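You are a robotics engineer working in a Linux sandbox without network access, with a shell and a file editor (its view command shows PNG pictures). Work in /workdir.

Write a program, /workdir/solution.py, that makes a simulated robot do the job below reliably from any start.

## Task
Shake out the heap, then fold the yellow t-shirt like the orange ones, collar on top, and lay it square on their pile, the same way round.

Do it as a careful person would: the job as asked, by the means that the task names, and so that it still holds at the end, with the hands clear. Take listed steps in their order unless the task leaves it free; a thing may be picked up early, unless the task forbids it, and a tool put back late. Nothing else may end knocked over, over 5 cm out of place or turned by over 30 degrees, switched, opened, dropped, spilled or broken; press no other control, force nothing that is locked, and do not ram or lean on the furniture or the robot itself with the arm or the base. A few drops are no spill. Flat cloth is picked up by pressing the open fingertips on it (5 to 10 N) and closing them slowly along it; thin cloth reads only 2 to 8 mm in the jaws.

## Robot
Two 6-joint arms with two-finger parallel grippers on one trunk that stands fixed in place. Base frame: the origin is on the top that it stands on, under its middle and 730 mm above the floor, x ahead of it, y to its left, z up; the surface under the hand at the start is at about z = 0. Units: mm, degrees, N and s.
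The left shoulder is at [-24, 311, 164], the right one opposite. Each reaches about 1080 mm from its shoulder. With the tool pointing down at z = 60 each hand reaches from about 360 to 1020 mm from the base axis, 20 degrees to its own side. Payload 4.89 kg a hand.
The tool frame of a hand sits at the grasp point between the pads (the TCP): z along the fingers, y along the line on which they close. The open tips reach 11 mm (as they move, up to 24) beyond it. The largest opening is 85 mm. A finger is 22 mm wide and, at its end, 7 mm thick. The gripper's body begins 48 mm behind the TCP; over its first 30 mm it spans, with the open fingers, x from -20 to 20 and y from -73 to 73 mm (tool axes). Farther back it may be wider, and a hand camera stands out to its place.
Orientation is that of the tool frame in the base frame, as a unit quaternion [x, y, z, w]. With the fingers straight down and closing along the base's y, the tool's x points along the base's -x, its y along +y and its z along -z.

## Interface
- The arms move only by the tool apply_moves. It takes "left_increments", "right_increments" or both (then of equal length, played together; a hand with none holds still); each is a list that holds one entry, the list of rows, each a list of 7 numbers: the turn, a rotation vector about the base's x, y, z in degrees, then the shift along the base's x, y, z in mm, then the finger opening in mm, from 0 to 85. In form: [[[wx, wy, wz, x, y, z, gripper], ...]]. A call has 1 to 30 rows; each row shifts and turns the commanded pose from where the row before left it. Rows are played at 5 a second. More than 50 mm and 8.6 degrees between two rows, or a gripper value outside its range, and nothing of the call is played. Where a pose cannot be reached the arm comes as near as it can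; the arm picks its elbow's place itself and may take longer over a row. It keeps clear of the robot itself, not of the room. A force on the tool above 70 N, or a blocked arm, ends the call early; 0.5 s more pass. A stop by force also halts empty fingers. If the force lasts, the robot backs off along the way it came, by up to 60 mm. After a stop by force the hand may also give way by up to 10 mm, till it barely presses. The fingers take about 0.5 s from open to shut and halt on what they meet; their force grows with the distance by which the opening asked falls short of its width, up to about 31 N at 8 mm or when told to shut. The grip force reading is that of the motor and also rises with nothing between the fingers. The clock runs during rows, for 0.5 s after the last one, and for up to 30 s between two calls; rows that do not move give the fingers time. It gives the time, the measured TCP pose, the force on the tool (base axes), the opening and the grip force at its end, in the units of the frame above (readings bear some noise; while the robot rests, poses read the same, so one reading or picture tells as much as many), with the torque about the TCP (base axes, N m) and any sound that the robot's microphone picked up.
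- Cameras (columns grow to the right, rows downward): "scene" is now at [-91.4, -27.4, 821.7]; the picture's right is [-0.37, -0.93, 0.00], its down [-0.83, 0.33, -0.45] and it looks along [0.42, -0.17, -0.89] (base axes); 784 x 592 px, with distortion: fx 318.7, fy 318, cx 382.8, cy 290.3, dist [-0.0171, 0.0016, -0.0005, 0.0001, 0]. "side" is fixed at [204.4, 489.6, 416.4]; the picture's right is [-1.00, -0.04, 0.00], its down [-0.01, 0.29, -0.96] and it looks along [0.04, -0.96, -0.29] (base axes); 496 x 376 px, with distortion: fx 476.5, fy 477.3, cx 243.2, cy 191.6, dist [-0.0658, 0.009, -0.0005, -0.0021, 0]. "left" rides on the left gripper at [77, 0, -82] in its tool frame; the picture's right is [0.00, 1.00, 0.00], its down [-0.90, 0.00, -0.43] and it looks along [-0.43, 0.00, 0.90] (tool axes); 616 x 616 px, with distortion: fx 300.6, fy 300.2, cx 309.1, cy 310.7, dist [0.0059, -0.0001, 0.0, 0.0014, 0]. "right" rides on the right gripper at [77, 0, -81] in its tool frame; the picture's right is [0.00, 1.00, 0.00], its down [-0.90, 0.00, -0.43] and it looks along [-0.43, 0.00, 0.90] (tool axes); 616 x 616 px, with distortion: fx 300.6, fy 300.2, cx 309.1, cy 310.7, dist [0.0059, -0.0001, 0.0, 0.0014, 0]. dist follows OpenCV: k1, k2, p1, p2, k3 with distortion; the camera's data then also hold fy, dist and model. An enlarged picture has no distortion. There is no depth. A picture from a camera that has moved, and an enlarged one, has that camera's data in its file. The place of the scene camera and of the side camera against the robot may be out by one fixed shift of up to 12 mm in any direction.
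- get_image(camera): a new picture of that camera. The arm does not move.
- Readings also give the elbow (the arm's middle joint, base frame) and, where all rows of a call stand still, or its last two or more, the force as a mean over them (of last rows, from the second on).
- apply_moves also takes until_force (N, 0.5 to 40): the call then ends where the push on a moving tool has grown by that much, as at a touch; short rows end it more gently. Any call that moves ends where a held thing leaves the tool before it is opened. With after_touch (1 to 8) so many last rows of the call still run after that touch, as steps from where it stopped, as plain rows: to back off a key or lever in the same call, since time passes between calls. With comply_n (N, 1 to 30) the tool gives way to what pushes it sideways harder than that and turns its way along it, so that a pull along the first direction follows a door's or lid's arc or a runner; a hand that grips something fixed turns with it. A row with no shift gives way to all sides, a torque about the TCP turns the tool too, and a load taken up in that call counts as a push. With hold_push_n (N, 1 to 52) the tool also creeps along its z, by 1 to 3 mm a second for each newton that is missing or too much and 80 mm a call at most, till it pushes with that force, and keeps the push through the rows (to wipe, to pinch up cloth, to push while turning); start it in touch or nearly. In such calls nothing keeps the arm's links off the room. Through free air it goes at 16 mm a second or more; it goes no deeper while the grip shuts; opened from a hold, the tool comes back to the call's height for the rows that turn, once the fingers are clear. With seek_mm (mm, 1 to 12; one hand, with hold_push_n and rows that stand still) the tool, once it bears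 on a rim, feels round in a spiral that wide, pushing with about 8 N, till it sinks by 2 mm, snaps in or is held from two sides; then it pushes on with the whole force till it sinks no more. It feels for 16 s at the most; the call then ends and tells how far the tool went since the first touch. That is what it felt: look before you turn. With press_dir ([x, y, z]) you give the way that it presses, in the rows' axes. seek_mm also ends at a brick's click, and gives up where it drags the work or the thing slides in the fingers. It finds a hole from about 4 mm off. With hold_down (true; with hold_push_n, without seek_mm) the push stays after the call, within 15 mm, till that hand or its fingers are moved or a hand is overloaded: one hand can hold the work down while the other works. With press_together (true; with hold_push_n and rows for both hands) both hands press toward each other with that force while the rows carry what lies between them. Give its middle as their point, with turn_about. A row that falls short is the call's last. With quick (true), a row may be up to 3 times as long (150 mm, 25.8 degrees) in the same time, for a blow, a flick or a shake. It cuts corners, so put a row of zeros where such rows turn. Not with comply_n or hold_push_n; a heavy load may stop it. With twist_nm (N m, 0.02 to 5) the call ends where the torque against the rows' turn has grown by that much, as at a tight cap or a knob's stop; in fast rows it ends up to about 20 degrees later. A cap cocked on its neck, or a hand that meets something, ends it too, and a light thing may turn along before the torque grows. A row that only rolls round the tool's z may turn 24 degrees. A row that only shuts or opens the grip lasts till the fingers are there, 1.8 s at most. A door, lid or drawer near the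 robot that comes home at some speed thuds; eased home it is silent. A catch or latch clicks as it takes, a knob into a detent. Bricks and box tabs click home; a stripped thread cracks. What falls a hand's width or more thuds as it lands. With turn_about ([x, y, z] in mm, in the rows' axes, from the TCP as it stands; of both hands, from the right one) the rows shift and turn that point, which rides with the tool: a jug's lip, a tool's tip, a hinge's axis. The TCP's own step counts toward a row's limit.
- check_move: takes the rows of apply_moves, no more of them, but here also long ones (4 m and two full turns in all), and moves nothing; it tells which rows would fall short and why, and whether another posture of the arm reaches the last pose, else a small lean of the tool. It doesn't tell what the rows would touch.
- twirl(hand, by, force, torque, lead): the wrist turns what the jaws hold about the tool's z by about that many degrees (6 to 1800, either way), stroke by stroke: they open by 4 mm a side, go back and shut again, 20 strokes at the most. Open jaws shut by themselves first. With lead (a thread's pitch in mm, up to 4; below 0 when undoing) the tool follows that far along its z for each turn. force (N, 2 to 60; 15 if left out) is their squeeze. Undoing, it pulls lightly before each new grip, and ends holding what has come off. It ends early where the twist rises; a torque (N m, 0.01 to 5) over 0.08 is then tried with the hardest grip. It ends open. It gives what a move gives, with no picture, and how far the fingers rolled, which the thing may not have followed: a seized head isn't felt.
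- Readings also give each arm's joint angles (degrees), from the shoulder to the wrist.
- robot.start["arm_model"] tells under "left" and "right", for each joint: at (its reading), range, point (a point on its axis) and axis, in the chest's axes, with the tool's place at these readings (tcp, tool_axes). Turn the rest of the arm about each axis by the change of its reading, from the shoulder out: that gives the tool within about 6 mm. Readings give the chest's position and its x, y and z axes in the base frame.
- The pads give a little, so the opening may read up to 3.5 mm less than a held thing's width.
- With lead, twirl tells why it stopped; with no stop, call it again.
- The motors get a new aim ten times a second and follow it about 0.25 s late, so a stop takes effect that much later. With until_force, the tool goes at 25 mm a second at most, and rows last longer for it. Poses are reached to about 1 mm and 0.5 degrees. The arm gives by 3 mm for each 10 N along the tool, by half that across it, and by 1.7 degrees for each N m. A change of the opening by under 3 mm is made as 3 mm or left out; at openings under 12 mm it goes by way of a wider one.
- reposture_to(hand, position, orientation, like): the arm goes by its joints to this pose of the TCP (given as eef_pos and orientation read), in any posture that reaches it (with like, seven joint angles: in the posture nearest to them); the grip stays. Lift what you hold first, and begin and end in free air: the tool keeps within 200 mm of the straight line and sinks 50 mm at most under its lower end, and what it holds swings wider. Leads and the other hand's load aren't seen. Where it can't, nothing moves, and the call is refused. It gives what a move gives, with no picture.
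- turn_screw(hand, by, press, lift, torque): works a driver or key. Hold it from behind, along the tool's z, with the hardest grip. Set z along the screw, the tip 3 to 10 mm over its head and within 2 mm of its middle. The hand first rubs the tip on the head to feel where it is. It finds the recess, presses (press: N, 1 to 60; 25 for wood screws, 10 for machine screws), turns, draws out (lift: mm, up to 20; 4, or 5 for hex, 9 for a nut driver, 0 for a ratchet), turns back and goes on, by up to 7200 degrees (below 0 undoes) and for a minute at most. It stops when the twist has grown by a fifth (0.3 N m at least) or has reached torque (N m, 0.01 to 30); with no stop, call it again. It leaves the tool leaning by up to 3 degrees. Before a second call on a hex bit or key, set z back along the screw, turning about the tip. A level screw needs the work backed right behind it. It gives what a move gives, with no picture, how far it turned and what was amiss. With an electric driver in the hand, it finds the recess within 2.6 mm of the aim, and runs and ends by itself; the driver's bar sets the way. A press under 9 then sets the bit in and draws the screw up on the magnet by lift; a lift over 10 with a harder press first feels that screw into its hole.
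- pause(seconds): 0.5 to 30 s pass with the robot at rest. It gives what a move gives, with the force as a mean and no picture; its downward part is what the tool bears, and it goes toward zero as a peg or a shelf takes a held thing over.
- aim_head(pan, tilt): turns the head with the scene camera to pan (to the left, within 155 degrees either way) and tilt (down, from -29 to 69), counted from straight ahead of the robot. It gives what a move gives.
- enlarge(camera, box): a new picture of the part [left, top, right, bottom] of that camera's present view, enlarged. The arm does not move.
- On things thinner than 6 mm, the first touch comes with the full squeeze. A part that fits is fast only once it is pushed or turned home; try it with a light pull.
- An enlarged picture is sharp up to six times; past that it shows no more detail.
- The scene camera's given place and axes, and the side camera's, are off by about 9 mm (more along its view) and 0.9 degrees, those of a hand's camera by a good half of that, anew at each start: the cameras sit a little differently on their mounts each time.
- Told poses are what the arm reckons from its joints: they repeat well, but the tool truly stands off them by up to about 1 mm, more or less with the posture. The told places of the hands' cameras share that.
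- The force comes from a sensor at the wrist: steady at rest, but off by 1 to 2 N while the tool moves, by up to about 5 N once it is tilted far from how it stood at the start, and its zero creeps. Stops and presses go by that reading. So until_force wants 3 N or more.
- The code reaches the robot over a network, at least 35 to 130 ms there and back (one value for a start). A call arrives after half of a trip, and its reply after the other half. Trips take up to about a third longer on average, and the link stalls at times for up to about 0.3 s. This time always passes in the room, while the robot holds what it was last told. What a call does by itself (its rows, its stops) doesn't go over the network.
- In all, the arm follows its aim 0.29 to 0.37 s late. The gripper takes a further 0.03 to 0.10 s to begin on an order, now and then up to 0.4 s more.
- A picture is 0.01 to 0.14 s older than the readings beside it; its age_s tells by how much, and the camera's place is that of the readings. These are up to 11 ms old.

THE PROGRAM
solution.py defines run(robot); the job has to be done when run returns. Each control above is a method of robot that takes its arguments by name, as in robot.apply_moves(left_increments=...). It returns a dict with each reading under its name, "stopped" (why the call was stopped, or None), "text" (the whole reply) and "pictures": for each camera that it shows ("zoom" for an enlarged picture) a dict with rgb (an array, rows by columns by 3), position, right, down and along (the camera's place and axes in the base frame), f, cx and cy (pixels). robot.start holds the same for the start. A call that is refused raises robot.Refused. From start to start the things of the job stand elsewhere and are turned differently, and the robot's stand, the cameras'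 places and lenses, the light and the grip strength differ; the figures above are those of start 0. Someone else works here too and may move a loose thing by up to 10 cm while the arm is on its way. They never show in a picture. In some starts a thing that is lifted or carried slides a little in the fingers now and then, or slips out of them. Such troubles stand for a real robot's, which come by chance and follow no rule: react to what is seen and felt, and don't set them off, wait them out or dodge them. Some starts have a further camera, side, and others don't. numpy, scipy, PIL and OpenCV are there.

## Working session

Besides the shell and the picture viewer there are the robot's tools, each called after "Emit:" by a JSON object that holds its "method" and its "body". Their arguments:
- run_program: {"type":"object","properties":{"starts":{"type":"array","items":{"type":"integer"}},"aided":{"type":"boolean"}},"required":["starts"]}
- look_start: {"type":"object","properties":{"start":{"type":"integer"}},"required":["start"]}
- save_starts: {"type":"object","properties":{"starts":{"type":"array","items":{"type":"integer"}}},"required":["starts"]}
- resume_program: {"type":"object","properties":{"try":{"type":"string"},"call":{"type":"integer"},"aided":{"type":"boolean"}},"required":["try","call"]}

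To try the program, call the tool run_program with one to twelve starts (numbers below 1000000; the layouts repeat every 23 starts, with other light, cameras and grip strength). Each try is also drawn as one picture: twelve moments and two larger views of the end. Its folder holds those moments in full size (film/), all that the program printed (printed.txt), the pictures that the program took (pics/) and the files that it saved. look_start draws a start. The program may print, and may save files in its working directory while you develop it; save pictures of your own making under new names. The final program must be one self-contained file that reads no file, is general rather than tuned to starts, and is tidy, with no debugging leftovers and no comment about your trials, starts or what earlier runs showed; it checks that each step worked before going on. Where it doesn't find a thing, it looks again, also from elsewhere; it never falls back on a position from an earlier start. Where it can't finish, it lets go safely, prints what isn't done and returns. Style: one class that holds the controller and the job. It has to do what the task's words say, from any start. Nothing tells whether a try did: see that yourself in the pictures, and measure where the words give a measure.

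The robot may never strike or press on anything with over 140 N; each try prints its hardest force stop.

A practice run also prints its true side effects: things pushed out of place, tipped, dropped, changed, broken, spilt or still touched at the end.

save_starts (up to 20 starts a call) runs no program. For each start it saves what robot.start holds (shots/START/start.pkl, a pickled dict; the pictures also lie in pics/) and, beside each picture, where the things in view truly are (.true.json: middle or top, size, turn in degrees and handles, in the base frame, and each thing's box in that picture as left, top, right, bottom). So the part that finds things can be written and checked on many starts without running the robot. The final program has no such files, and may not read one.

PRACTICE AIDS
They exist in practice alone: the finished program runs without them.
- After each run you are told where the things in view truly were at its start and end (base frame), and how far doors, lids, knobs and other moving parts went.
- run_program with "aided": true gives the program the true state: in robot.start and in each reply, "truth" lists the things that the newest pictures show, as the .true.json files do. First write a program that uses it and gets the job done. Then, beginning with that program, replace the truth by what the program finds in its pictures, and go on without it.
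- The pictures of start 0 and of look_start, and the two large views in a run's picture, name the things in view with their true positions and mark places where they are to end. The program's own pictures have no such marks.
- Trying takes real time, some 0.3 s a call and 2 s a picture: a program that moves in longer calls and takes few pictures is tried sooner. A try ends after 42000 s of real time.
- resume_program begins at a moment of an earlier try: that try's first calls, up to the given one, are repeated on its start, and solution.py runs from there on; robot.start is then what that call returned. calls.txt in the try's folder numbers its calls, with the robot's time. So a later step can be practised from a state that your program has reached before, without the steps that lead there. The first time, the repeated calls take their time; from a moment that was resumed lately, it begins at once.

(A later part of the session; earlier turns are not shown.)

View /workdir/tmp/m1.png

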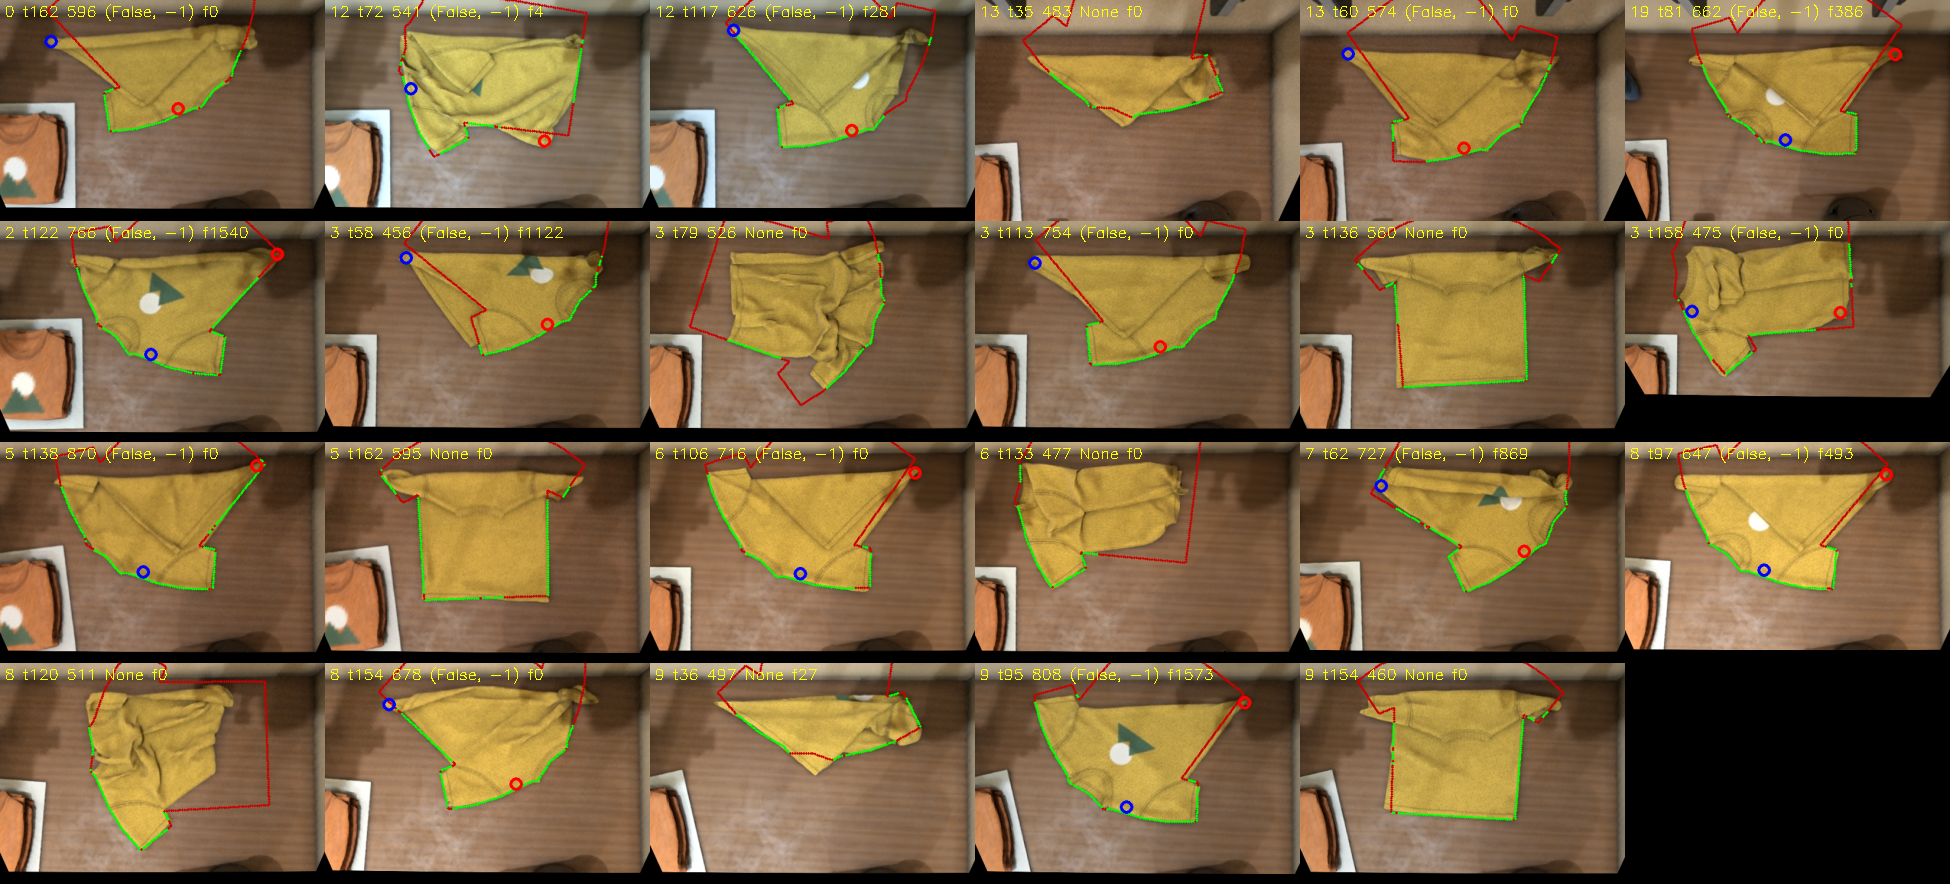

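```bash
cd /workdir; ls; ls dev tmp runs | head -150; wc -l dev/*.py
```

```text
dev
pics
runs
shots
solution.py
start0
tmp
dev:
build.py
ctl.py
e1.py
e2.py
e3.py
e4.py
e5.py
e6.py
head.py
ids.py
job.py
job_old.py
layouts.json
lib0.py
log.py
m.sh
match.py
mock.py
runmock.py
survey.py

runs:
002_start1
004_start0
005_start0
005_start10
005_start12
005_start14
005_start15
005_start2
005_start3
005_start5
005_start6
005_start7
005_start8
005_start9
006_start0
006_start10
006_start12
006_start13
006_start2
006_start22
006_start3
006_start5
006_start6
006_start7
006_start8
006_start9
007_start0
008_start0
008_start12
008_start13
008_start19
008_start2
008_start22
008_start3
008_start5
008_start6
008_start7
008_start8
008_start9
009_start0
009_start2
009_start3
009_start5

tmp:
chk.npz
chk.py
chk2.py
chk3.py
chk4.py
geo.py
holds.py
late.py
lib.py
looks.py
m1.png
m2.png
mock0
mock13
mock2
mock22
mock5
mock7
mock9
mont.py
mv.py
o1.py
plans_late.json
side.py
sol.py
stages.py
t1.py
t2.py
     3 dev/build.py
   383 dev/ctl.py
    14 dev/e1.py
    27 dev/e2.py
    99 dev/e3.py
    34 dev/e4.py
    16 dev/e5.py
    26 dev/e6.py
    73 dev/head.py
     4 dev/ids.py
   324 dev/job.py
   372 dev/job_old.py
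    47 dev/lib0.py
    37 dev/log.py
    93 dev/match.py
   167 dev/mock.py
     8 dev/runmock.py
    65 dev/survey.py
  1792 total
```

```bash
cd /workdir; cat dev/head.py dev/ctl.py
```

```text
"""Shake out the yellow t-shirt, fold it like the orange ones and lay it on their pile."""
import itertools
import math
from collections import namedtuple

import cv2
import numpy as np
from scipy import ndimage
from scipy.spatial.transform import Rotation

HANDS = ("left", "right")
DOWN = np.diag([-1.0, 1.0, -1.0])   # tool axes with the fingers down, closing along y
ROW_TIME = 0.2
OPENING = 40.0                      # of the fingers for a pinch, mm
TIP = 24.0                          # shut fingertips beyond the TCP, mm

# Arm dimensions, mm.
UPPER_ARM, FOREARM, WRIST_SIDE, WRIST_AHEAD, WRIST_TO_TCP = 425.0, 392.0, 134.0, 100.0, 242.0

# Top view of the table: base-frame place of its first pixel, mm per pixel, size.
MAP_X, MAP_Y, MAP_STEP, MAP_SHAPE = 760.0, 620.0, 2.0, (480, 720)

# The flat shirt, mm: across from its middle line and along from the hem. Half of the outline and its corners.
PATTERN = np.array([(0, 0), (168, 0), (175, 286), (216, 266), (279, 352), (220, 400), (156, 436),
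                    (74, 468), (60, 481), (0, 471)], float)
CORNERS = {"hem": (PATTERN[1], (0.7, -0.7)), "sleeve": (PATTERN[4], (1.0, 0.1))}

LENGTH = PATTERN[:, 1].max()
INSET = 18.0                        # a pinch lies this far inside a corner
HEM, REACH = PATTERN[1, 0], PATTERN[:, 0].max()    # from the middle line to a hem corner and to a sleeve's tip
PLEAT = 18.0                        # this much cloth stands up between the fingers

TIME_LIMIT = 600.0
PILE_TOP = 47.0

# Where to pinch, the headings along which the fingers may close, the hand's turn to come, the lean wished for.
Grasp = namedtuple("Grasp", "place closings turn wish", defaults=(0.0, np.zeros(2)))


class Trouble(Exception):
    """A step did not work out; the job goes on from a fresh look."""


class NoWay(Trouble):
    """The planner found no free way; nothing has moved."""


def unit(v):
    v = np.asarray(v, float)
    return v / np.maximum(np.linalg.norm(v, axis=-1, keepdims=True), 1e-9)


def heading(v):
    return math.degrees(math.atan2(v[1], v[0]))


def direction(degrees):
    return np.array([math.cos(math.radians(degrees)), math.sin(math.radians(degrees))])


def wrap(degrees):
    return (degrees + 180.0) % 360.0 - 180.0


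def left_of(v):
    return np.array([-v[1], v[0]])


def stop(xy=None, z=None, yaw=None, lean=None, grip=None, speed=400.0, rows=1, wish=None):
    """A waypoint of the fingertips. What is left out stays; the planner picks a missing lean, near the wish."""
    return dict(xy=xy, z=z, yaw=yaw, lean=lean, grip=grip, speed=speed, rows=rows, wish=wish)


class ShirtFolder:
    def __init__(self, robot):
        self.robot = robot
        self.state = dict(robot.start)
        chest = np.array(self.state["chest position"], float)
        self.shoulder = {h: chest + self.state["arm_model"][h]["point"][0] for h in HANDS}
        self.grip = {h: 85.0 if self.gap(h) > 80 else self.gap(h) for h in HANDS}
        self.camera_mount = {h: np.array([77.0, 0.0, -82.0]) for h in HANDS}
        self.wall_x, self.wall_y = np.inf, -np.inf
        self.obstacles = {}             # name -> (middle, radius, height)
        self.pile = None                # middle, heading of the collar end, length and width
        self.lowest_tip = None          # where the tip that last hung lowest was laid down
        self.sides_folded = self.stacked = False
        self.spreads = self.setbacks = 0
        self.chance = np.random.default_rng(0)
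        steps = np.arange(-80.0, 81.0, 10.0)
        leans = np.stack(np.meshgrid(steps, steps), -1).reshape(-1, 2)
        self.leans = leans[np.linalg.norm(leans, axis=1) <= 81]
        rows, cols = np.indices(MAP_SHAPE)
        self.map_xy = self.to_table(np.stack([cols, rows], -1))

    # ---------------------------------------------------------------- readings

    def call(self, name, **arguments):
        reply = getattr(self.robot, name)(**arguments)
        self.state.update(reply)
        return reply

    def gap(self, hand):
        return float(self.state[hand + "_finger_gap"])

    def force(self, hand):
        return np.array(self.state[hand + "_force"], float)

    def pose(self, hand):
        """Fingertip place, yaw and lean of a hand as one vector."""
        axes = Rotation.from_quat(self.state[hand + "_orientation"]).as_matrix()
        along = axes[:, 2]
        lean = unit(along[:2]) * math.degrees(math.acos(np.clip(-along[2], -1, 1)))
        flat = self.axes(np.array([0, 0, 0, 0, *lean])).T @ axes
        yaw = -math.degrees(math.atan2(flat[1, 0], flat[0, 0]))
        return np.array([*(np.array(self.state[hand + "_eef_pos"]) + TIP * along), yaw, *lean])

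    # ---------------------------------------------------------------- arm model

    @staticmethod
    def axes(poses):
        """Tool axes for poses (x, y, z, yaw, lean to x, lean to y)."""
        flat = np.radians(np.reshape(poses, (-1, 6)))
        zero = np.zeros(len(flat))
        lean = Rotation.from_rotvec(np.stack([flat[:, 5], -flat[:, 4], zero], 1))
        yaw = Rotation.from_rotvec(np.stack([zero, zero, flat[:, 3]], 1))
        return ((lean * yaw).as_matrix() @ DOWN).reshape(np.shape(poses)[:-1] + (3, 3))

    def arm(self, hand, poses):
        """Balls that cover the arm at these poses, their radii, and how far the joints are from their ends."""
        mirror = np.array([1.0, -1.0 if hand == "left" else 1.0, 1.0])
        axes = self.axes(poses) * mirror[:, None]
        x, y, z = axes[..., 0], axes[..., 1], axes[..., 2]
        base, tip = self.shoulder[hand] * mirror, poses[..., :3] * mirror
        wrist = tip - (WRIST_TO_TCP + TIP) * z
        out = wrist - base
        radius = np.hypot(out[..., 0], out[..., 1])
        pan = np.arctan2(out[..., 1], out[..., 0]) - np.arcsin(WRIST_SIDE / np.maximum(radius, WRIST_SIDE + 1))
        zero = np.zeros_like(pan)
        ahead = np.stack([np.cos(pan), np.sin(pan), zero], -1)
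        side = np.stack([-np.sin(pan), np.cos(pan), zero], -1)
        link = unit(np.cross(z, side))
        knee = wrist - WRIST_AHEAD * link
        far, high = ((knee - base) * ahead).sum(-1), knee[..., 2] - base[2]
        span = np.hypot(far, high)
        cosine = (UPPER_ARM ** 2 + span ** 2 - FOREARM ** 2) / (2 * UPPER_ARM * np.maximum(span, 1))
        rise = np.arctan2(high, far) + np.arccos(np.clip(cosine, -1, 1))
        elbow = base + UPPER_ARM * (np.cos(rise)[..., None] * ahead + np.sin(rise)[..., None] * [0, 0, 1])
        cuff = knee - 127 * side
        roll = np.degrees(np.arctan2((np.cross(link, -x) * z).sum(-1), -(link * x).sum(-1)))
        camera = self.camera_mount[hand]
        balls = [(tip - 45 * z, 28), (tip - 90 * z + 38 * y, 26), (tip - 90 * z - 38 * y, 26),
                 (tip + camera[0] * x + (camera[2] - TIP) * z, 24), (tip - 145 * z, 48),
                 (wrist + 55 * z, 44), (wrist - 20 * z, 50), (knee - 15 * link, 48), (knee - 64 * side, 44),
                 (cuff - 15 * side, 48), (0.75 * cuff + 0.25 * elbow, 42), (0.5 * cuff + 0.5 * elbow, 44),
                 (0.25 * cuff + 0.75 * elbow, 44), (elbow + 10 * side, 64), (elbow + 150 * side, 102),
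                 (0.33 * base + 0.67 * elbow + 138 * side, 58), (0.67 * base + 0.33 * elbow + 138 * side, 58),
                 (base + 150 * side, 98), (base + 0 * side, 96), (base + 0 * side - [0, 0, 130], 82)]
        room = np.stack([UPPER_ARM + FOREARM - span, span - 135, radius - WRIST_SIDE - 10,
                         3 * (172 - np.abs(roll)), 300 * (0.9 - np.abs((z * side).sum(-1)))], -1)
        centres = np.stack([b[0] for b in balls], -2) * mirror
        return centres.astype(np.float32), np.array([b[1] for b in balls], np.float32), room

    @staticmethod
    def ball_gaps(a, a_radii, b, b_radii):
        square = (a * a).sum(-1)[..., :, None] + (b * b).sum(-1)[..., None, :] - 2 * a @ np.swapaxes(b, -1, -2)
        gaps = np.sqrt(np.maximum(square, 0)) - a_radii[:, None] - b_radii
        return gaps.reshape(gaps.shape[:-2] + (-1,))

    def crowding(self, hand, poses, other=None):
        """Cost of poses by their nearness to walls, things, the robot and the joints' ends; and the least gap."""
        balls, radii, room = self.arm(hand, poses)
        moving, size = balls[..., :17, :], radii[:17]
        gaps = [room, self.wall_x - moving[..., 0] - size, moving[..., 1] - self.wall_y - size,
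                moving[..., 1:, 2] - size[1:] + 10,
                np.concatenate([self.ball_gaps(balls[..., :7, :], radii[:7], balls[..., 10:17, :], radii[10:17]) - 20,
                                self.ball_gaps(balls[..., :10, :], radii[:10], balls[..., 17:, :], radii[17:])], -1)]
        mast = [8.0, 0.0] + np.clip(moving[..., 2:3] - 100, 0, 800) * [-0.16, 0.0]
        gaps.append(np.linalg.norm(moving[..., :2] - mast, axis=-1) - size - 22)
        for middle, radius, height in self.obstacles.values():
            beside = np.linalg.norm(moving[..., :2] - middle, axis=-1) - radius
            gaps.append(np.maximum(beside, moving[..., 2] - height) - size + 15)
        if other is not None:
            other_balls, other_radii, _ = self.arm(HANDS[hand == "left"], other)
            gaps.append(self.ball_gaps(balls[..., :15, :], radii[:15], other_balls[..., :18, :], other_radii[:18]) - 3)
        self.parts = gaps  # DEV
        gaps = np.concatenate(gaps, -1)
        return (np.maximum(35 - gaps, 0) ** 2 + 10 * np.maximum(5 - gaps, 0) ** 2).sum(-1), gaps.min(-1)

    # ---------------------------------------------------------------- moving

    def timetable(self, routes):
        """Rows (pose, opening, wished lean, its weight) of the hands through their waypoints; free leans are NaN."""
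        now = {h: np.array([*self.pose(h), self.grip[h], *self.pose(h)[4:6], 0.02]) for h in routes}
        table = {h: [now[h].copy()] for h in routes}
        for index in range(max(map(len, routes.values()))):
            goals, count = {}, 1
            for hand, route in routes.items():
                point = route[index] if index < len(route) else stop(lean=None if np.isnan(now[hand][4]) else now[hand][4:6])
                goal = now[hand].copy()
                goal[4:6], goal[7:] = np.nan, (0, 0, 0.02 if point["wish"] is None else 0.4)
                for key, part in (("xy", slice(0, 2)), ("z", 2), ("yaw", 3), ("lean", slice(4, 6)), ("grip", 6),
                                  ("lean", slice(7, 9)), ("wish", slice(7, 9))):
                    if point[key] is not None:
                        goal[part] = point[key]
                change = goal - now[hand]
                count = max(count, point["rows"], math.ceil(abs(change[3]) / 20 - 0.1),
                            math.ceil(np.linalg.norm(change[:3]) / (point["speed"] * ROW_TIME) - 0.1))
                goals[hand] = goal
            for hand, goal in goals.items():
                rows = now[hand] + np.outer(np.arange(1, count + 1) / count, goal - now[hand])
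                if not np.abs(goal[4:6] - now[hand][4:6]).max() < 3:
                    rows[:, 4:6] = np.nan
                rows[-1] = goal
                table[hand].extend(rows)
                now[hand] = goal
        return {h: np.array(rows) for h, rows in table.items()}

    def choose_leans(self, hand, rows, other):
        """Fill the free leans of a hand's rows with the smoothest ones that keep the arm clear."""
        free = np.isnan(rows[:, 4])
        if not free.any():
            return rows
        options = np.repeat(rows[:, None, :6], len(self.leans), 1)
        options[free, :, 4:6] = self.leans
        cost = np.zeros(options.shape[:2])
        cost[free] = self.crowding(hand, options[free], None if other is None else other[free, None, :6])[0]
        cost += rows[:, 9:] * ((options[..., 4:6] - rows[:, None, 7:9]) ** 2).sum(-1)
        total, came_from = cost[0], []
        for i in range(1, len(rows)):
            a, b = options[i, :, 4:6], options[i - 1, :, 4:6]
            steps = total + 0.6 * ((a * a).sum(1)[:, None] + (b * b).sum(1) - 2 * a @ b.T)
            came_from.append(steps.argmin(1))
            total = cost[i] + steps.min(1)
        picks = [int(total.argmin())]
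        for back in reversed(came_from):
            picks.append(int(back[picks[-1]]))
        leans = options[np.arange(len(rows)), picks[::-1], 4:6]
        rows = rows.copy()
        rows[free, 4:6] = ndimage.convolve1d(leans, [0.25, 0.5, 0.25], axis=0, mode="nearest")[free]
        return rows

    def plan(self, routes):
        """Rows (pose and opening) for the hands that move, clear of the room and of each other."""
        table = self.timetable(routes)
        count = len(next(iter(table.values())))
        plan = {h: None if h in table else np.tile(self.pose(h), (count, 1)) for h in HANDS}
        for hand in list(table) + list(table)[:len(table) - 1]:
            plan[hand] = self.choose_leans(hand, table[hand], plan[HANDS[hand == "left"]])
        turns = np.max([np.linalg.norm(np.diff(plan[h][:, 3:6], axis=0), axis=1) for h in table], 0)
        times = np.concatenate([[0]] + [i + np.arange(1, n + 1) / n
                                        for i, n in enumerate(np.maximum(np.ceil(turns / 23), 1))])
        plan = {h: np.stack([np.interp(times, np.arange(count), c) for c in plan[h].T[:7]], 1) for h in HANDS}
        for hand in table:
            gaps = self.crowding(hand, plan[hand][:, :6], plan[HANDS[hand == "left"]][:, :6])[1]
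            self.check_gaps(hand, gaps, plan[hand])
        return {h: plan[h] for h in table}

    def check_gaps(self, hand, gaps, rows):
        if gaps.min() < min(gaps[0], 0) - 6:
            raise NoWay(f"no free way for the {hand} arm")

    def move(self, **routes):
        """Take the hands through their waypoints together."""
        plan, increments = self.plan(routes), {}
        for hand, rows in plan.items():
            axes = self.axes(rows[:, :6])
            tcp = rows[:, :3] - TIP * axes[:, :, 2]
            pressing = self.force(hand)[2]
            if pressing > 3:            # the commanded pose lies under the measured one
                tcp[0, 2] -= 0.3 * min(pressing, 20)
            turns = Rotation.from_matrix(axes[1:] @ np.swapaxes(axes[:-1], 1, 2)).as_rotvec(degrees=True)
            increments[hand] = np.column_stack([turns, np.diff(tcp, axis=0), np.clip(rows[1:, 6], 0, 85)])
        for first in range(0, len(increments[hand]), 30):
            stopped = self.play({h: rows[first:first + 30] for h, rows in increments.items()}, quick=True)
            miss = max(np.linalg.norm(self.pose(h)[:3] - rows[:first + 31][-1, :3]) for h, rows in plan.items())
            if stopped or miss > 14:
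                raise Trouble(f"a move ended early: {stopped or 'out of reach'}")

    def travel(self, routes):
        """Take empty hands through their waypoints: together, else one after the other."""
        for hands in (list(routes), list(routes)[:1], list(routes)[1:]):
            try:
                if hands:
                    self.move(**{h: routes[h] for h in hands})
                    break
            except NoWay:
                continue
        else:
            raise NoWay("no free way for the arms")
        if len(hands) < len(routes):
            self.move(**{h: route for h, route in routes.items() if h not in hands})

    def play(self, increments, **options):
        """Play rows as they are; tell why they were stopped, if they were."""
        rows = {h + "_increments": [np.round(part, 3).tolist()] for h, part in increments.items()}
        try:
            reply = self.call("apply_moves", **rows, **options)
        except self.robot.Refused as refusal:
            raise Trouble(f"a move was refused: {refusal}")
        self.grip.update({h: float(part[-1][6]) for h, part in increments.items()})
        return reply["stopped"]

    # ---------------------------------------------------------------- seeing

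    @staticmethod
    def to_table(pixels):
        pixels = np.asarray(pixels, float)
        return np.stack([MAP_X - MAP_STEP * pixels[..., 1], MAP_Y - MAP_STEP * pixels[..., 0]], -1)

    @staticmethod
    def to_map(points):
        points = np.asarray(points, float)
        return np.stack([MAP_Y - points[..., 1], MAP_X - points[..., 0]], -1) / MAP_STEP

    @staticmethod
    def project(picture, points):
        rays = np.asarray(points, np.float32) - picture["position"].astype(np.float32)
        rays = rays @ np.stack([picture["right"], picture["down"], picture["along"]], 1).astype(np.float32)
        depth = np.maximum(rays[..., 2], 1)
        x, y = np.clip(rays[..., 0] / depth, -2, 2), np.clip(rays[..., 1] / depth, -2, 2)
        k1, k2, p1, p2, _ = map(float, picture.get("dist", np.zeros(5)))
        r2 = x * x + y * y
        gain = 1 + k1 * r2 + k2 * r2 * r2
        u = x * gain + 2 * p1 * x * y + p2 * (r2 + 2 * x * x)
        v = y * gain + 2 * p2 * x * y + p1 * (r2 + 2 * y * y)
        return picture["f"] * u + picture["cx"], picture.get("fy", picture["f"]) * v + picture["cy"]

    def photograph(self, hand):
        """A hand camera's picture, with the first row that the fingers may hide."""
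        picture = dict(self.call("get_image", camera=hand)["pictures"][hand])
        return self.mark_fingers(hand, picture)

    def mark_fingers(self, hand, picture):
        pose = self.pose(hand)
        reach = TIP if self.gap(hand) < 70 else 14
        edge = pose[:3] + self.axes(pose) @ [12, 0, reach - TIP]
        picture["last_row"] = float(self.project(picture, edge)[1]) - 8
        return picture

    def top_view(self, picture, height=0.0):
        """Log colours of the plane at this height, seen from above, and where they are known."""
        u, v = self.project(picture, np.dstack([self.map_xy, np.full(MAP_SHAPE, height)]))
        rows, cols = picture["rgb"].shape[:2]
        known = (u > 1) & (u < cols - 2) & (v > 1) & (v < min(rows - 2, picture.get("last_row", rows)))
        rgb = cv2.GaussianBlur(picture["rgb"].astype(np.float32), (0, 0), 0.6)
        return np.log(cv2.remap(rgb, u, v, cv2.INTER_LINEAR) + 6), known

    def on_table(self, margin=0.0):
        return (self.map_xy[..., 0] < self.wall_x - margin) & (self.map_xy[..., 1] > self.wall_y + margin)

    def colours(self, picture, height=0.0):
        """Masks of the colours in a top view, told apart against the colour of the table."""
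        logs, known = self.top_view(picture, height)
        red, blue = logs[..., 0] - logs[..., 1], logs[..., 1] - logs[..., 2]
        hue, light = blue - 1.5 * red, logs[..., 1]
        known &= self.on_table(-4)
        wood = known & (hue < 0.1) & (red > 0.1) & (red < 0.42) & (self.map_xy[..., 0] > 100)
        if wood.sum() < 500:
            raise Trouble("the table is not in view")
        red, blue, hue, light = (c - np.median(c[wood][::7]) for c in (red, blue, hue, light))
        return dict(known=known, light=light,
                    yellow=known & (hue > 0.27) & (blue > 0.1) & (red > -0.32) & (light > -0.7),
                    green=known & (hue > 0.35) & (red <= -0.32) & (blue > -0.2) & (light > -0.7),
                    white=known & (light > 0.35) & (red < -0.15) & (blue <= 0.1),
                    orange=known & (red > 0.08) & (blue > 0.05) & (hue < 0.1) & (light + red > 0.3),
                    blue=known & (red < -0.36) & (blue < -0.42))

    @staticmethod
    def largest(mask):
        count, labels, stats, _ = cv2.connectedComponentsWithStats(mask.astype(np.uint8), connectivity=4)
        return labels == 1 + np.argmax(stats[1:, cv2.CC_STAT_AREA]) if count > 1 else np.zeros_like(mask)

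    @staticmethod
    def morph(mask, operation, size):
        disc = cv2.getStructuringElement(cv2.MORPH_ELLIPSE, (size, size))
        return cv2.morphologyEx(mask.astype(np.uint8), operation, disc) > 0

    @staticmethod
    def filled(mask):
        outlines, _ = cv2.findContours(mask.astype(np.uint8), cv2.RETR_EXTERNAL, cv2.CHAIN_APPROX_SIMPLE)
        return cv2.drawContours(np.zeros(mask.shape, np.uint8), outlines, -1, 1, -1) > 0

    @staticmethod
    def hull(mask):
        canvas = np.zeros(mask.shape, np.uint8)
        if mask.any():
            cv2.fillConvexPoly(canvas, cv2.convexHull(cv2.findNonZero(mask.astype(np.uint8))), 1)
        return canvas > 0

    def shirt_mask(self, colours):
        yellow = self.morph(colours["yellow"], cv2.MORPH_OPEN, 3)
        body = self.largest(self.morph(yellow | colours["green"], cv2.MORPH_CLOSE, 3))
        if (body & yellow).sum() * MAP_STEP ** 2 < 3000:
            raise Trouble("the yellow shirt is not in view")
        return self.filled(body)

    def outline(self, mask):
        outlines, _ = cv2.findContours(mask.astype(np.uint8), cv2.RETR_EXTERNAL, cv2.CHAIN_APPROX_NONE)
        return self.to_table(max(outlines, key=len)[:, 0])

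    # ---------------------------------------------------------------- pinching

    def pinch_poses(self, grasps, height, alone=False):
        """For each hand's grasp, the pose with most room; and the cost of these poses."""
        options = {}
        for hand, grasp in grasps.items():
            poses, costs = [], []
            for rank, closing in enumerate(grasp.closings):
                for yaw in (wrap(closing + 90), wrap(closing - 90)):
                    for tilt in range(-50, 51, 10):
                        lean = tilt * direction(yaw) + direction(closing) * (direction(closing) @ grasp.wish)
                        poses.append([*grasp.place, height, yaw, *lean])
                        rolls = np.abs([yaw, yaw + grasp.turn])
                        costs.append(120 * rank + 0.4 * ((lean - grasp.wish) ** 2).sum() + 0.005 * (rolls ** 2).sum()
                                     + 0.02 * (np.maximum(rolls - 110, 0) ** 3).sum())
            poses = np.array(poses)
            costs = costs + self.crowding(hand, poses)[0] + 0.5 * self.crowding(hand, poses + [0, 0, 60, 0, 0, 0])[0]
            best = np.argsort(costs)[:32]
            options[hand] = poses[best], costs[best]
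        if alone:
            return {hand: poses[best[0]]}, costs[best[0]]
        for hand in HANDS:
            options.setdefault(hand, (self.pose(hand)[None], np.zeros(1)))
        (left, left_costs), (right, right_costs) = options["left"], options["right"]
        pairs = self.crowding("left", np.repeat(left[:, None], len(right), 1), right[None])[0]
        pairs += left_costs[:, None] + right_costs - self.crowding("left", left)[0][:, None]
        i, j = np.unravel_index(pairs.argmin(), pairs.shape)
        return {h: pose for h, pose in (("left", left[i]), ("right", right[j])) if h in grasps}, pairs[i, j]

    def approach(self, grasps, height, opening, clearance):
        """Bring the open fingertips just over their places: both together, else one after the other."""
        routes = {}
        for hand, pose in self.pinch_poses(grasps, height)[0].items():
            lean = pose[4:6]
            tilts = np.abs(np.sin(np.radians([lean @ direction(pose[3]), lean @ direction(pose[3] + 90)])))
            level = height + 2 + tilts @ [11, opening / 2 + 7]
            routes[hand] = [stop(pose[:2], height + clearance, pose[3], grip=opening, speed=650, wish=lean),
                            stop(z=level + 14, lean=lean, speed=550), stop(z=level, lean=lean)]
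        self.travel(routes)

    def pinch(self, grasps, height=0.0, opening=OPENING, clearance=110.0, wait=4):
        """Press the open fingertips on the cloth at each hand's place and shut them slowly along it."""
        self.approach(grasps, height, opening, clearance)
        rows = np.zeros((wait + 5 + self.trail, 7))
        rows[:wait + 5, 6] = opening * np.concatenate([np.ones(wait), np.linspace(0.8, 0, 5)])
        rows[wait:wait + 5, 3] = [0.6, -0.6, 0.6, -0.6, 0.6]    # rows that move do not wait for the fingers
        self.play({h: rows for h in grasps}, hold_push_n=7.0)
        self.check_hold(*grasps)

    def holds(self, hand):
        return self.grip[hand] == 0 and 1.0 < self.gap(hand) < 30

    def check_hold(self, *hands):
        for hand in hands:
            if not self.holds(hand):
                raise Trouble(f"the {hand} hand holds no cloth")
```

```bash
cd /workdir; cat dev/job.py
```

```text
    # ---------------------------------------------------------------- looking

    def withdrawal(self, hand):
        """Waypoints that open a hand and draw it back and up from where it is."""
        pose = self.pose(hand)
        if pose[2] > 200 and self.grip[hand] > 0:
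            return [stop(lean=pose[4:6])] * 3
        back = pose[:3] - 25 * self.axes(pose)[:, 2]
        return [stop(lean=pose[4:6], grip=max(self.grip[hand], self.release_gap), rows=2), stop(back[:2], back[2] + 15, wish=pose[4:6]),
                stop(z=max(back[2] + 70, 140), speed=550)]

    def go_and_look(self):
        """Let go, and take the right hand over the work place and the left one over the pile."""
        views = {"left": stop((self.wall_x - 345, self.wall_y + 840), 430, 0, grip=85, speed=650, wish=(-5, 0)),
                 "right": stop((self.wall_x - 250, self.wall_y + 420), 450, 0, grip=85, speed=650, wish=(0, 0))}
        busy = any(self.pose(h)[2] < 200 or self.grip[h] == 0 for h in HANDS)
        try:
            self.move(**{h: self.withdrawal(h) * busy + [views[h]] for h in HANDS})
        except NoWay:
            self.travel({h: self.withdrawal(h) for h in HANDS})
            self.travel({h: [views[h]] for h in HANDS})

    def search(self, hand, finder):
        """What a finder makes of a hand's picture; if nothing, it looks again from other places."""
        start = self.pose(hand)
        inward = 1 if hand == "right" else -1
        for shift in (None, (-50, 70 * inward, 60), (-70, -70 * inward, 60), (30, 0, 80)):
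            try:
                if shift:
                    self.move(**{hand: [stop(start[:2] + shift[:2], start[2] + shift[2], wish=(shift[0] / 5, 0))]})
                return finder(self.photograph(hand))
            except Trouble as trouble:
                reason = trouble
        raise reason

    def find_shirt(self, picture):
        colours = self.colours(picture, 9.0 if self.sides_folded else 4.0)
        mask = self.shirt_mask(colours)
        unseen = ~colours["known"] & self.on_table(4)
        if (self.morph(mask, cv2.MORPH_DILATE, 5) & unseen).sum() > 60:
            raise Trouble("the yellow shirt is not in full view")
        return mask, (colours["green"] | colours["white"]) & self.morph(mask, cv2.MORPH_ERODE, 7)

    def locate_pile(self):
        def finder(picture):
            self.find_other_heap(picture)
            return self.find_pile(picture, 38.0)

        self.pile = self.search("left", finder)
        self.obstacles["pile"] = (self.pile[0], 145.0, PILE_TOP)

    # ---------------------------------------------------------------- shaking out

    def carry(self, path):
        """Both hands along (left place, right place, turn so far, options of the waypoint)."""
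        routes = {}
        for index, hand in enumerate(HANDS):
            yaw = self.pose(hand)[3]
            routes[hand] = [stop(point[index][:2], point[index][2],
                                 np.clip(yaw + point[2], min(yaw, -125), max(yaw, 125)), **point[3]) for point in path]
        self.move(**routes)
        self.check_hold(*HANDS)

    def hand_line(self):
        """Middle, heading and length of the line from the right hand to the left one."""
        left, right = self.pose("left")[:2], self.pose("right")[:2]
        return (left + right) / 2, heading(left - right), np.linalg.norm(left - right)

    def line_point(self, middle, line, span, z, **options):
        """A waypoint for both hands, level and along a heading."""
        half = span / 2 * direction(line)
        return [*(middle + half), z], [*(middle - half), z], wrap(line - self.hand_line()[1]), options

    def lift_path(self, middle, line, z, slack):
        """Waypoints that lift both hands and swing their line round to a heading."""
        start, first, span = self.hand_line()
        turn = wrap(line - first)
        steps = np.linspace(0, 1, 2 + int(abs(turn) / 30))
        return [self.line_point(start + part * (middle - start), first + part * turn, span - slack,
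                                100 + math.sqrt(part) * (z - 100), speed=500) for part in steps]

    def choose_tip(self, mask, match):
        """The grasp for the right hand alone: best a hem corner, which is likely the tip that hung lowest."""
        middle = self.map_xy[mask].mean(0)
        options = [(tip, out, 3 * fill - np.linalg.norm(tip - middle) / 400) for tip, out, fill in self.find_tips(mask)]
        if self.lowest_tip is not None:
            options = [(tip, out, cost - (np.linalg.norm(tip - self.lowest_tip) < 70)) for tip, out, cost in options]
        if match and match["score"] > 450:
            options += [(tip, out, -1.6 * sure) for (kind, _), (tip, out, sure) in self.find_corners(mask, match).items()
                        if kind == "hem"]
        grasps = [(cost, self.corner_grasp(tip, out)) for tip, out, cost in options] + [(3.0, Grasp(middle, (0, 90)))]
        return min(grasps, key=lambda option: option[0] + 0.1 * self.setbacks * self.chance.random()
                   + self.pinch_poses({"right": option[1]}, 0.0, alone=True)[1] / 4000)[1]

    @staticmethod
    def corner_grasp(tip, out, turn=0.0):
        return Grasp(tip - INSET * out, (heading(out) + 90, heading(out)), turn)

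    def shake_and_string_out(self):
        """Shake the shirt in the right hand and lay it in a line; return its far tip, way out and length."""
        lane, end = self.wall_x - 135, self.wall_y + 120
        route = [stop(z=170), stop((lane - 70, end + 350), 590, speed=550)]
        route += [stop(z=z, speed=700) for z in (590, 480, 480, 590, 590, 480, 480, 590)]
        route += [stop((lane - 10, end + 540), 585, speed=450), stop(rows=2), stop((lane, end + 440), 470),
                  stop((lane, end + 70), 70, speed=450), stop((lane, end), 30, speed=350)]
        aside = stop((self.wall_x - 330, self.wall_y + 1030), 430, 0, speed=600)
        watch = stop((self.wall_x - 230, end + 480), 400, 0, grip=85, speed=600)
        self.move(right=route, left=[aside] * (len(route) - 2) + [watch])
        self.check_hold("right")
        mask = self.shirt_mask(self.colours(self.photograph("left"), 6.0))
        here = self.pose("right")[:2]
        tips = self.find_tips(mask)
        if not tips:
            raise Trouble("no corner of the shirt sticks out")
        tip, out, _ = max(tips, key=lambda found: np.linalg.norm(found[0] - here))
        return tip, out, np.linalg.norm(tip - here)

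    def shake_out(self, mask, match):
        """Shake the shirt by one tip after another till it hangs full length, then lay it out by both ends."""
        grasp, self.lowest_tip = self.choose_tip(mask, match), None
        for enough in (485, 485, 460, 420):
            self.pinch({"right": grasp}, clearance=150.0)
            tip, out, length = self.shake_and_string_out()
            grasp = self.corner_grasp(tip, out)
            if length > enough:
                break
            self.move(right=self.withdrawal("right"), left=[stop((self.wall_x - 330, self.wall_y + 1030), 430)])
        else:
            raise Trouble("the shirt stays tangled")
        self.pinch({"left": grasp})
        self.lay_out(self.wall_y + 410, 1, 330.0)
        self.lowest_tip = self.pose("left")[:2]

    def hang(self, middle, height):
        """Lift the shirt with both hands and pull it taut between them; return their span."""
        self.carry(self.lift_path(middle, 90.0, height, 15.0))
        rows = np.zeros((20, 7))
        for _ in range(2):
            rows[:, 4] = min(5.0, (600 - self.hand_line()[2]) / 40)
            if self.play({"left": rows, "right": -rows}, until_force=3.5) or self.hand_line()[2] > 590:
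                break
        self.check_hold(*HANDS)
        return self.hand_line()[2] - 12

    def lay_out(self, y, way, drop):
        """Hang the shirt from both hands, shake it and draw it out over the table, away from the robot or toward it."""
        height, middle = drop + 60, self.wall_x - 250
        span = self.hang(np.array([middle, y]), height)
        near, far = max(self.wall_x - 450, 215), self.wall_x - 70
        first, last = (near, far)[::way]
        path = [(middle, height + dz, 700, 1) for dz in (0, -90, -90, 0, 0)]
        path += [(first, height, 350, 1), (first, min(far - near + 20, drop + 25), 250, 3),
                 (last - 50 * way, 70, 330, 1), (last, 20, 250, 1)]
        self.carry([self.line_point(np.array([x, y]), 90.0, span, z, speed=speed, rows=rows) for x, z, speed, rows in path])

    # ---------------------------------------------------------------- folding

    def half_width(self):
        """From the shirt's middle line to where its sides are folded."""
        return float(np.clip(self.pile[2][1] / 2 + 4, 98, 112))

    def work_y(self):
        """The middle of a shirt that lies across before the robot, beside the pile."""
        return float(np.clip(self.pile[0][1] - 385, self.wall_y + 330, self.wall_y + 450))

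    def edge_point(self, mask, place, out):
        """Where the cloth ends on the line through a place, going outward."""
        points = place + np.outer(np.arange(-30.0, 31.0), out)
        cols, rows = np.clip(np.rint(self.to_map(points)).astype(int), 0, np.subtract(MAP_SHAPE[::-1], 1)).T
        return points[np.flatnonzero(mask[rows, cols]).max()] if mask[rows, cols].any() else place

    def side_hold(self, mask, match):
        """Grasps at the shoulder and the hem of one side, if both lie free.

        Also tells whether both are on the fold line (else the hem is taken by its corner), and toward
        which x the sleeve will hang once the hands are side by side.
        """
        if not match or match["score"] < 450:
            return None
        (origin, axes), half = match["frame"], self.half_width()
        corners, best, least = self.find_corners(mask, match), None, 3.0
        across = heading(axes[0])
        for side in (-1, 1):
            shoulder_seen = self.agreement(match, (30 * side, 420), (180 * side, 490))
            hem_seen = self.agreement(match, (50 * side, -5), (160 * side, 5))
            seam_seen = self.agreement(match, (160 * side, 15), (180 * side, 200))
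            on_line = min(hem_seen, seam_seen) > 0.6
            if shoulder_seen < 0.5 or not (on_line or ("hem", side) in corners):
                continue
            shoulder = origin + np.array([side * half, np.interp(half, *PATTERN[7:4:-1].T)]) @ axes
            shoulder = self.edge_point(mask, shoulder, axes[1]) - self.edge_inset * axes[1]
            closings = (across, across - 20, across + 20) + (() if on_line else (across - 50, across + 50, across + 90))
            if on_line:
                hem = self.edge_point(mask, origin + side * half * axes[0], -axes[1]) + self.edge_inset * axes[1]
                ends, sure = [Grasp(shoulder, closings), Grasp(hem, closings)], hem_seen + 1
            else:
                tip, out, sure = corners["hem", side]
                ends = [Grasp(shoulder, closings), self.corner_grasp(tip, out)]
            for left, right in (ends, ends[::-1]):
                turn = wrap(90 - heading(left.place - right.place))
                if abs(turn) > 120:
                    continue
                grasps = {"left": left._replace(turn=turn), "right": right._replace(turn=turn)}
                cost = 3 - shoulder_seen - sure + self.pinch_poses(grasps, 0.0)[1] / 6000
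                if cost < least:
                    best, least = (grasps, on_line, 1 if side * direction(across + turn)[0] > 0 else -1), cost
        return best

    def fold_sides(self, way):
        """Held along one fold line, the near sleeve hangs behind; lay down the other one and the body over it."""
        width, y = 2 * self.half_width(), self.work_y()
        crease = self.wall_x - 95 - (width if way < 0 else 0)
        drop = REACH + width / 2 - PLEAT
        turning = width - PLEAT - self.z_depth
        back = width + self.z_back
        first = np.array([crease - way * (back - (drop - turning) - 25), y])
        span = self.hang(first, drop + 25)
        path = [(back - (drop - turning) - 15, drop + 10, 200, 1), (back, turning, self.z_speed, 1), (back, turning, 200, 2),
                (back - 60, turning - 35, self.z_speed, 1), (PLEAT + 45, 62, self.z_speed, 1), (PLEAT + 4, 14, 150, 1)]
        self.sides_folded = True
        self.carry([self.line_point(np.array([crease - way * behind, y]), 90.0, span, z, speed=speed, rows=rows)
                    for behind, z, speed, rows in path])

    def find_strip(self, mask, motif):
        """Middle, heading of the collar and size of the shirt, if it lies face up with both sides folded under well."""
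        middle, angle, size = self.fit_box(mask, 90.0)
        if motif.sum() < 300:
            return None
        if (self.map_xy[motif].mean(0) - middle) @ direction(angle) < 0:
            angle = wrap(angle + 180)
        local = (self.outline(mask) - middle) @ np.stack([direction(angle), direction(angle + 90)], 1)
        jutting = (np.abs(local) - size / 2).max(0)
        self.note("box", middle, angle, size, jutting)
        if (np.abs(size - [LENGTH - 10, 2 * self.half_width()]) < self.box_tolerance).all() and (jutting < self.box_tolerance).all():
            return middle, angle, size
        return None

    # ---------------------------------------------------------------- stacking

    def stack(self, strip):
        """Lift the shirt by its waist, so that it hangs in two halves, and lay it on the pile, collar up."""
        self.locate_pile()
        waist, collar, (length, width) = strip
        middle, angle, _ = self.pile
        turn = wrap(angle - collar)
        grasps = {hand: Grasp(waist + side * (width / 2 - self.waist_inset) * direction(collar + 90), (collar,), turn)
                  for hand, side in zip(HANDS, (1, -1))}
        self.pinch(grasps, 3.0, self.waist_opening, wait=5)
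        start, line, span = self.hand_line()
        ahead, drop = direction(angle), length / 2 - PLEAT
        top = PILE_TOP + drop + 30
        end = middle - (length / 4 - PLEAT) * ahead
        first = end + (drop + self.pile_lead) * ahead
        above = start + self.peel * direction(collar)
        path = [self.line_point(start + (above - start) * 0.2, line, span, 50, speed=200),
                self.line_point(above, line, span + 3, drop + 15, speed=260)]
        path += [self.line_point(above + part * (first - above), line + part * wrap(angle + 90 - line), span + 3,
                                 top, speed=260) for part in (0.25, 0.5, 0.75, 1.0)]
        path += [self.line_point(first, angle + 90, span + 3, top - 30, rows=3),
                 self.line_point(end + 50 * ahead, angle + 90, span + 3, PILE_TOP + 66, speed=200, wish=self.final_tilt * ahead),
                 self.line_point(end, angle + 90, span + 3, PILE_TOP + self.final_z, speed=130, wish=self.final_tilt * ahead)]
        self.stacked = True
        self.carry(path)

    # ---------------------------------------------------------------- the job

    def set_down(self):
        """Bring whatever the hands still hold down to the table."""
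        held = [h for h in HANDS if self.holds(h) and self.pose(h)[2] > 120]
        if len(held) == 2:
            span, y = self.hand_line()[2] - 10, self.wall_y + 410
            self.carry([self.line_point(np.array([self.wall_x - back, y]), 90.0, span, z) for back, z in ((290, 330), (130, 30))])
        elif held:
            hand, other = held[0], HANDS[held[0] == "left"]
            self.move(**{other: self.withdrawal(other) + [stop((self.wall_x - 300, self.wall_y + (1030, 150)[hand == "left"]), 430)]})
            self.move(**{hand: [stop((self.wall_x - 200, self.wall_y + 520)), stop((self.wall_x - 160, self.wall_y + 360), 40)]})

    def next_step(self):
        """Look at the shirt and do what it needs next; tell whether the job is done."""
        self.go_and_look()
        if self.pile is None:
            self.locate_pile()
        mask, motif = self.search("right", self.find_shirt)
        strip = self.find_strip(mask, motif) if self.sides_folded else None
        if strip:
            self.stack(strip)
            return True
        self.sides_folded = False
        match = self.match_pattern(mask)
        hold = self.side_hold(mask, match) if self.spreads < 3 else None
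        if hold is None:
            self.spreads = 0
            self.shake_out(mask, match)
            return False
        grasps, on_line, way = hold
        origin, axes = match["frame"]
        face_up = (np.linalg.norm(self.map_xy[motif] - origin - 325 * axes[1], axis=1) < 90).sum() > 25
        self.note("hold", on_line, way, face_up)
        self.spreads += 1
        self.lowest_tip = None
        self.pinch(grasps)
        if on_line and face_up:
            self.fold_sides(way)
        else:
            self.lay_out(self.work_y(), way if face_up else -way, REACH + self.half_width() - PLEAT)
        return False

    def job(self):
        self.find_walls([self.robot.start["pictures"][h] for h in HANDS])
        while self.state["clock"] < self.time_limit:
            try:
                if self.next_step():
                    break
            except Trouble as trouble:
                self.note("TROUBLE", str(trouble))
                self.setbacks += 1
                if self.setbacks > 8:
                    break
                try:
                    self.set_down()
                except Trouble as trouble:
                    self.note("TROUBLE in set_down", str(trouble))
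        self.go_and_look()
```

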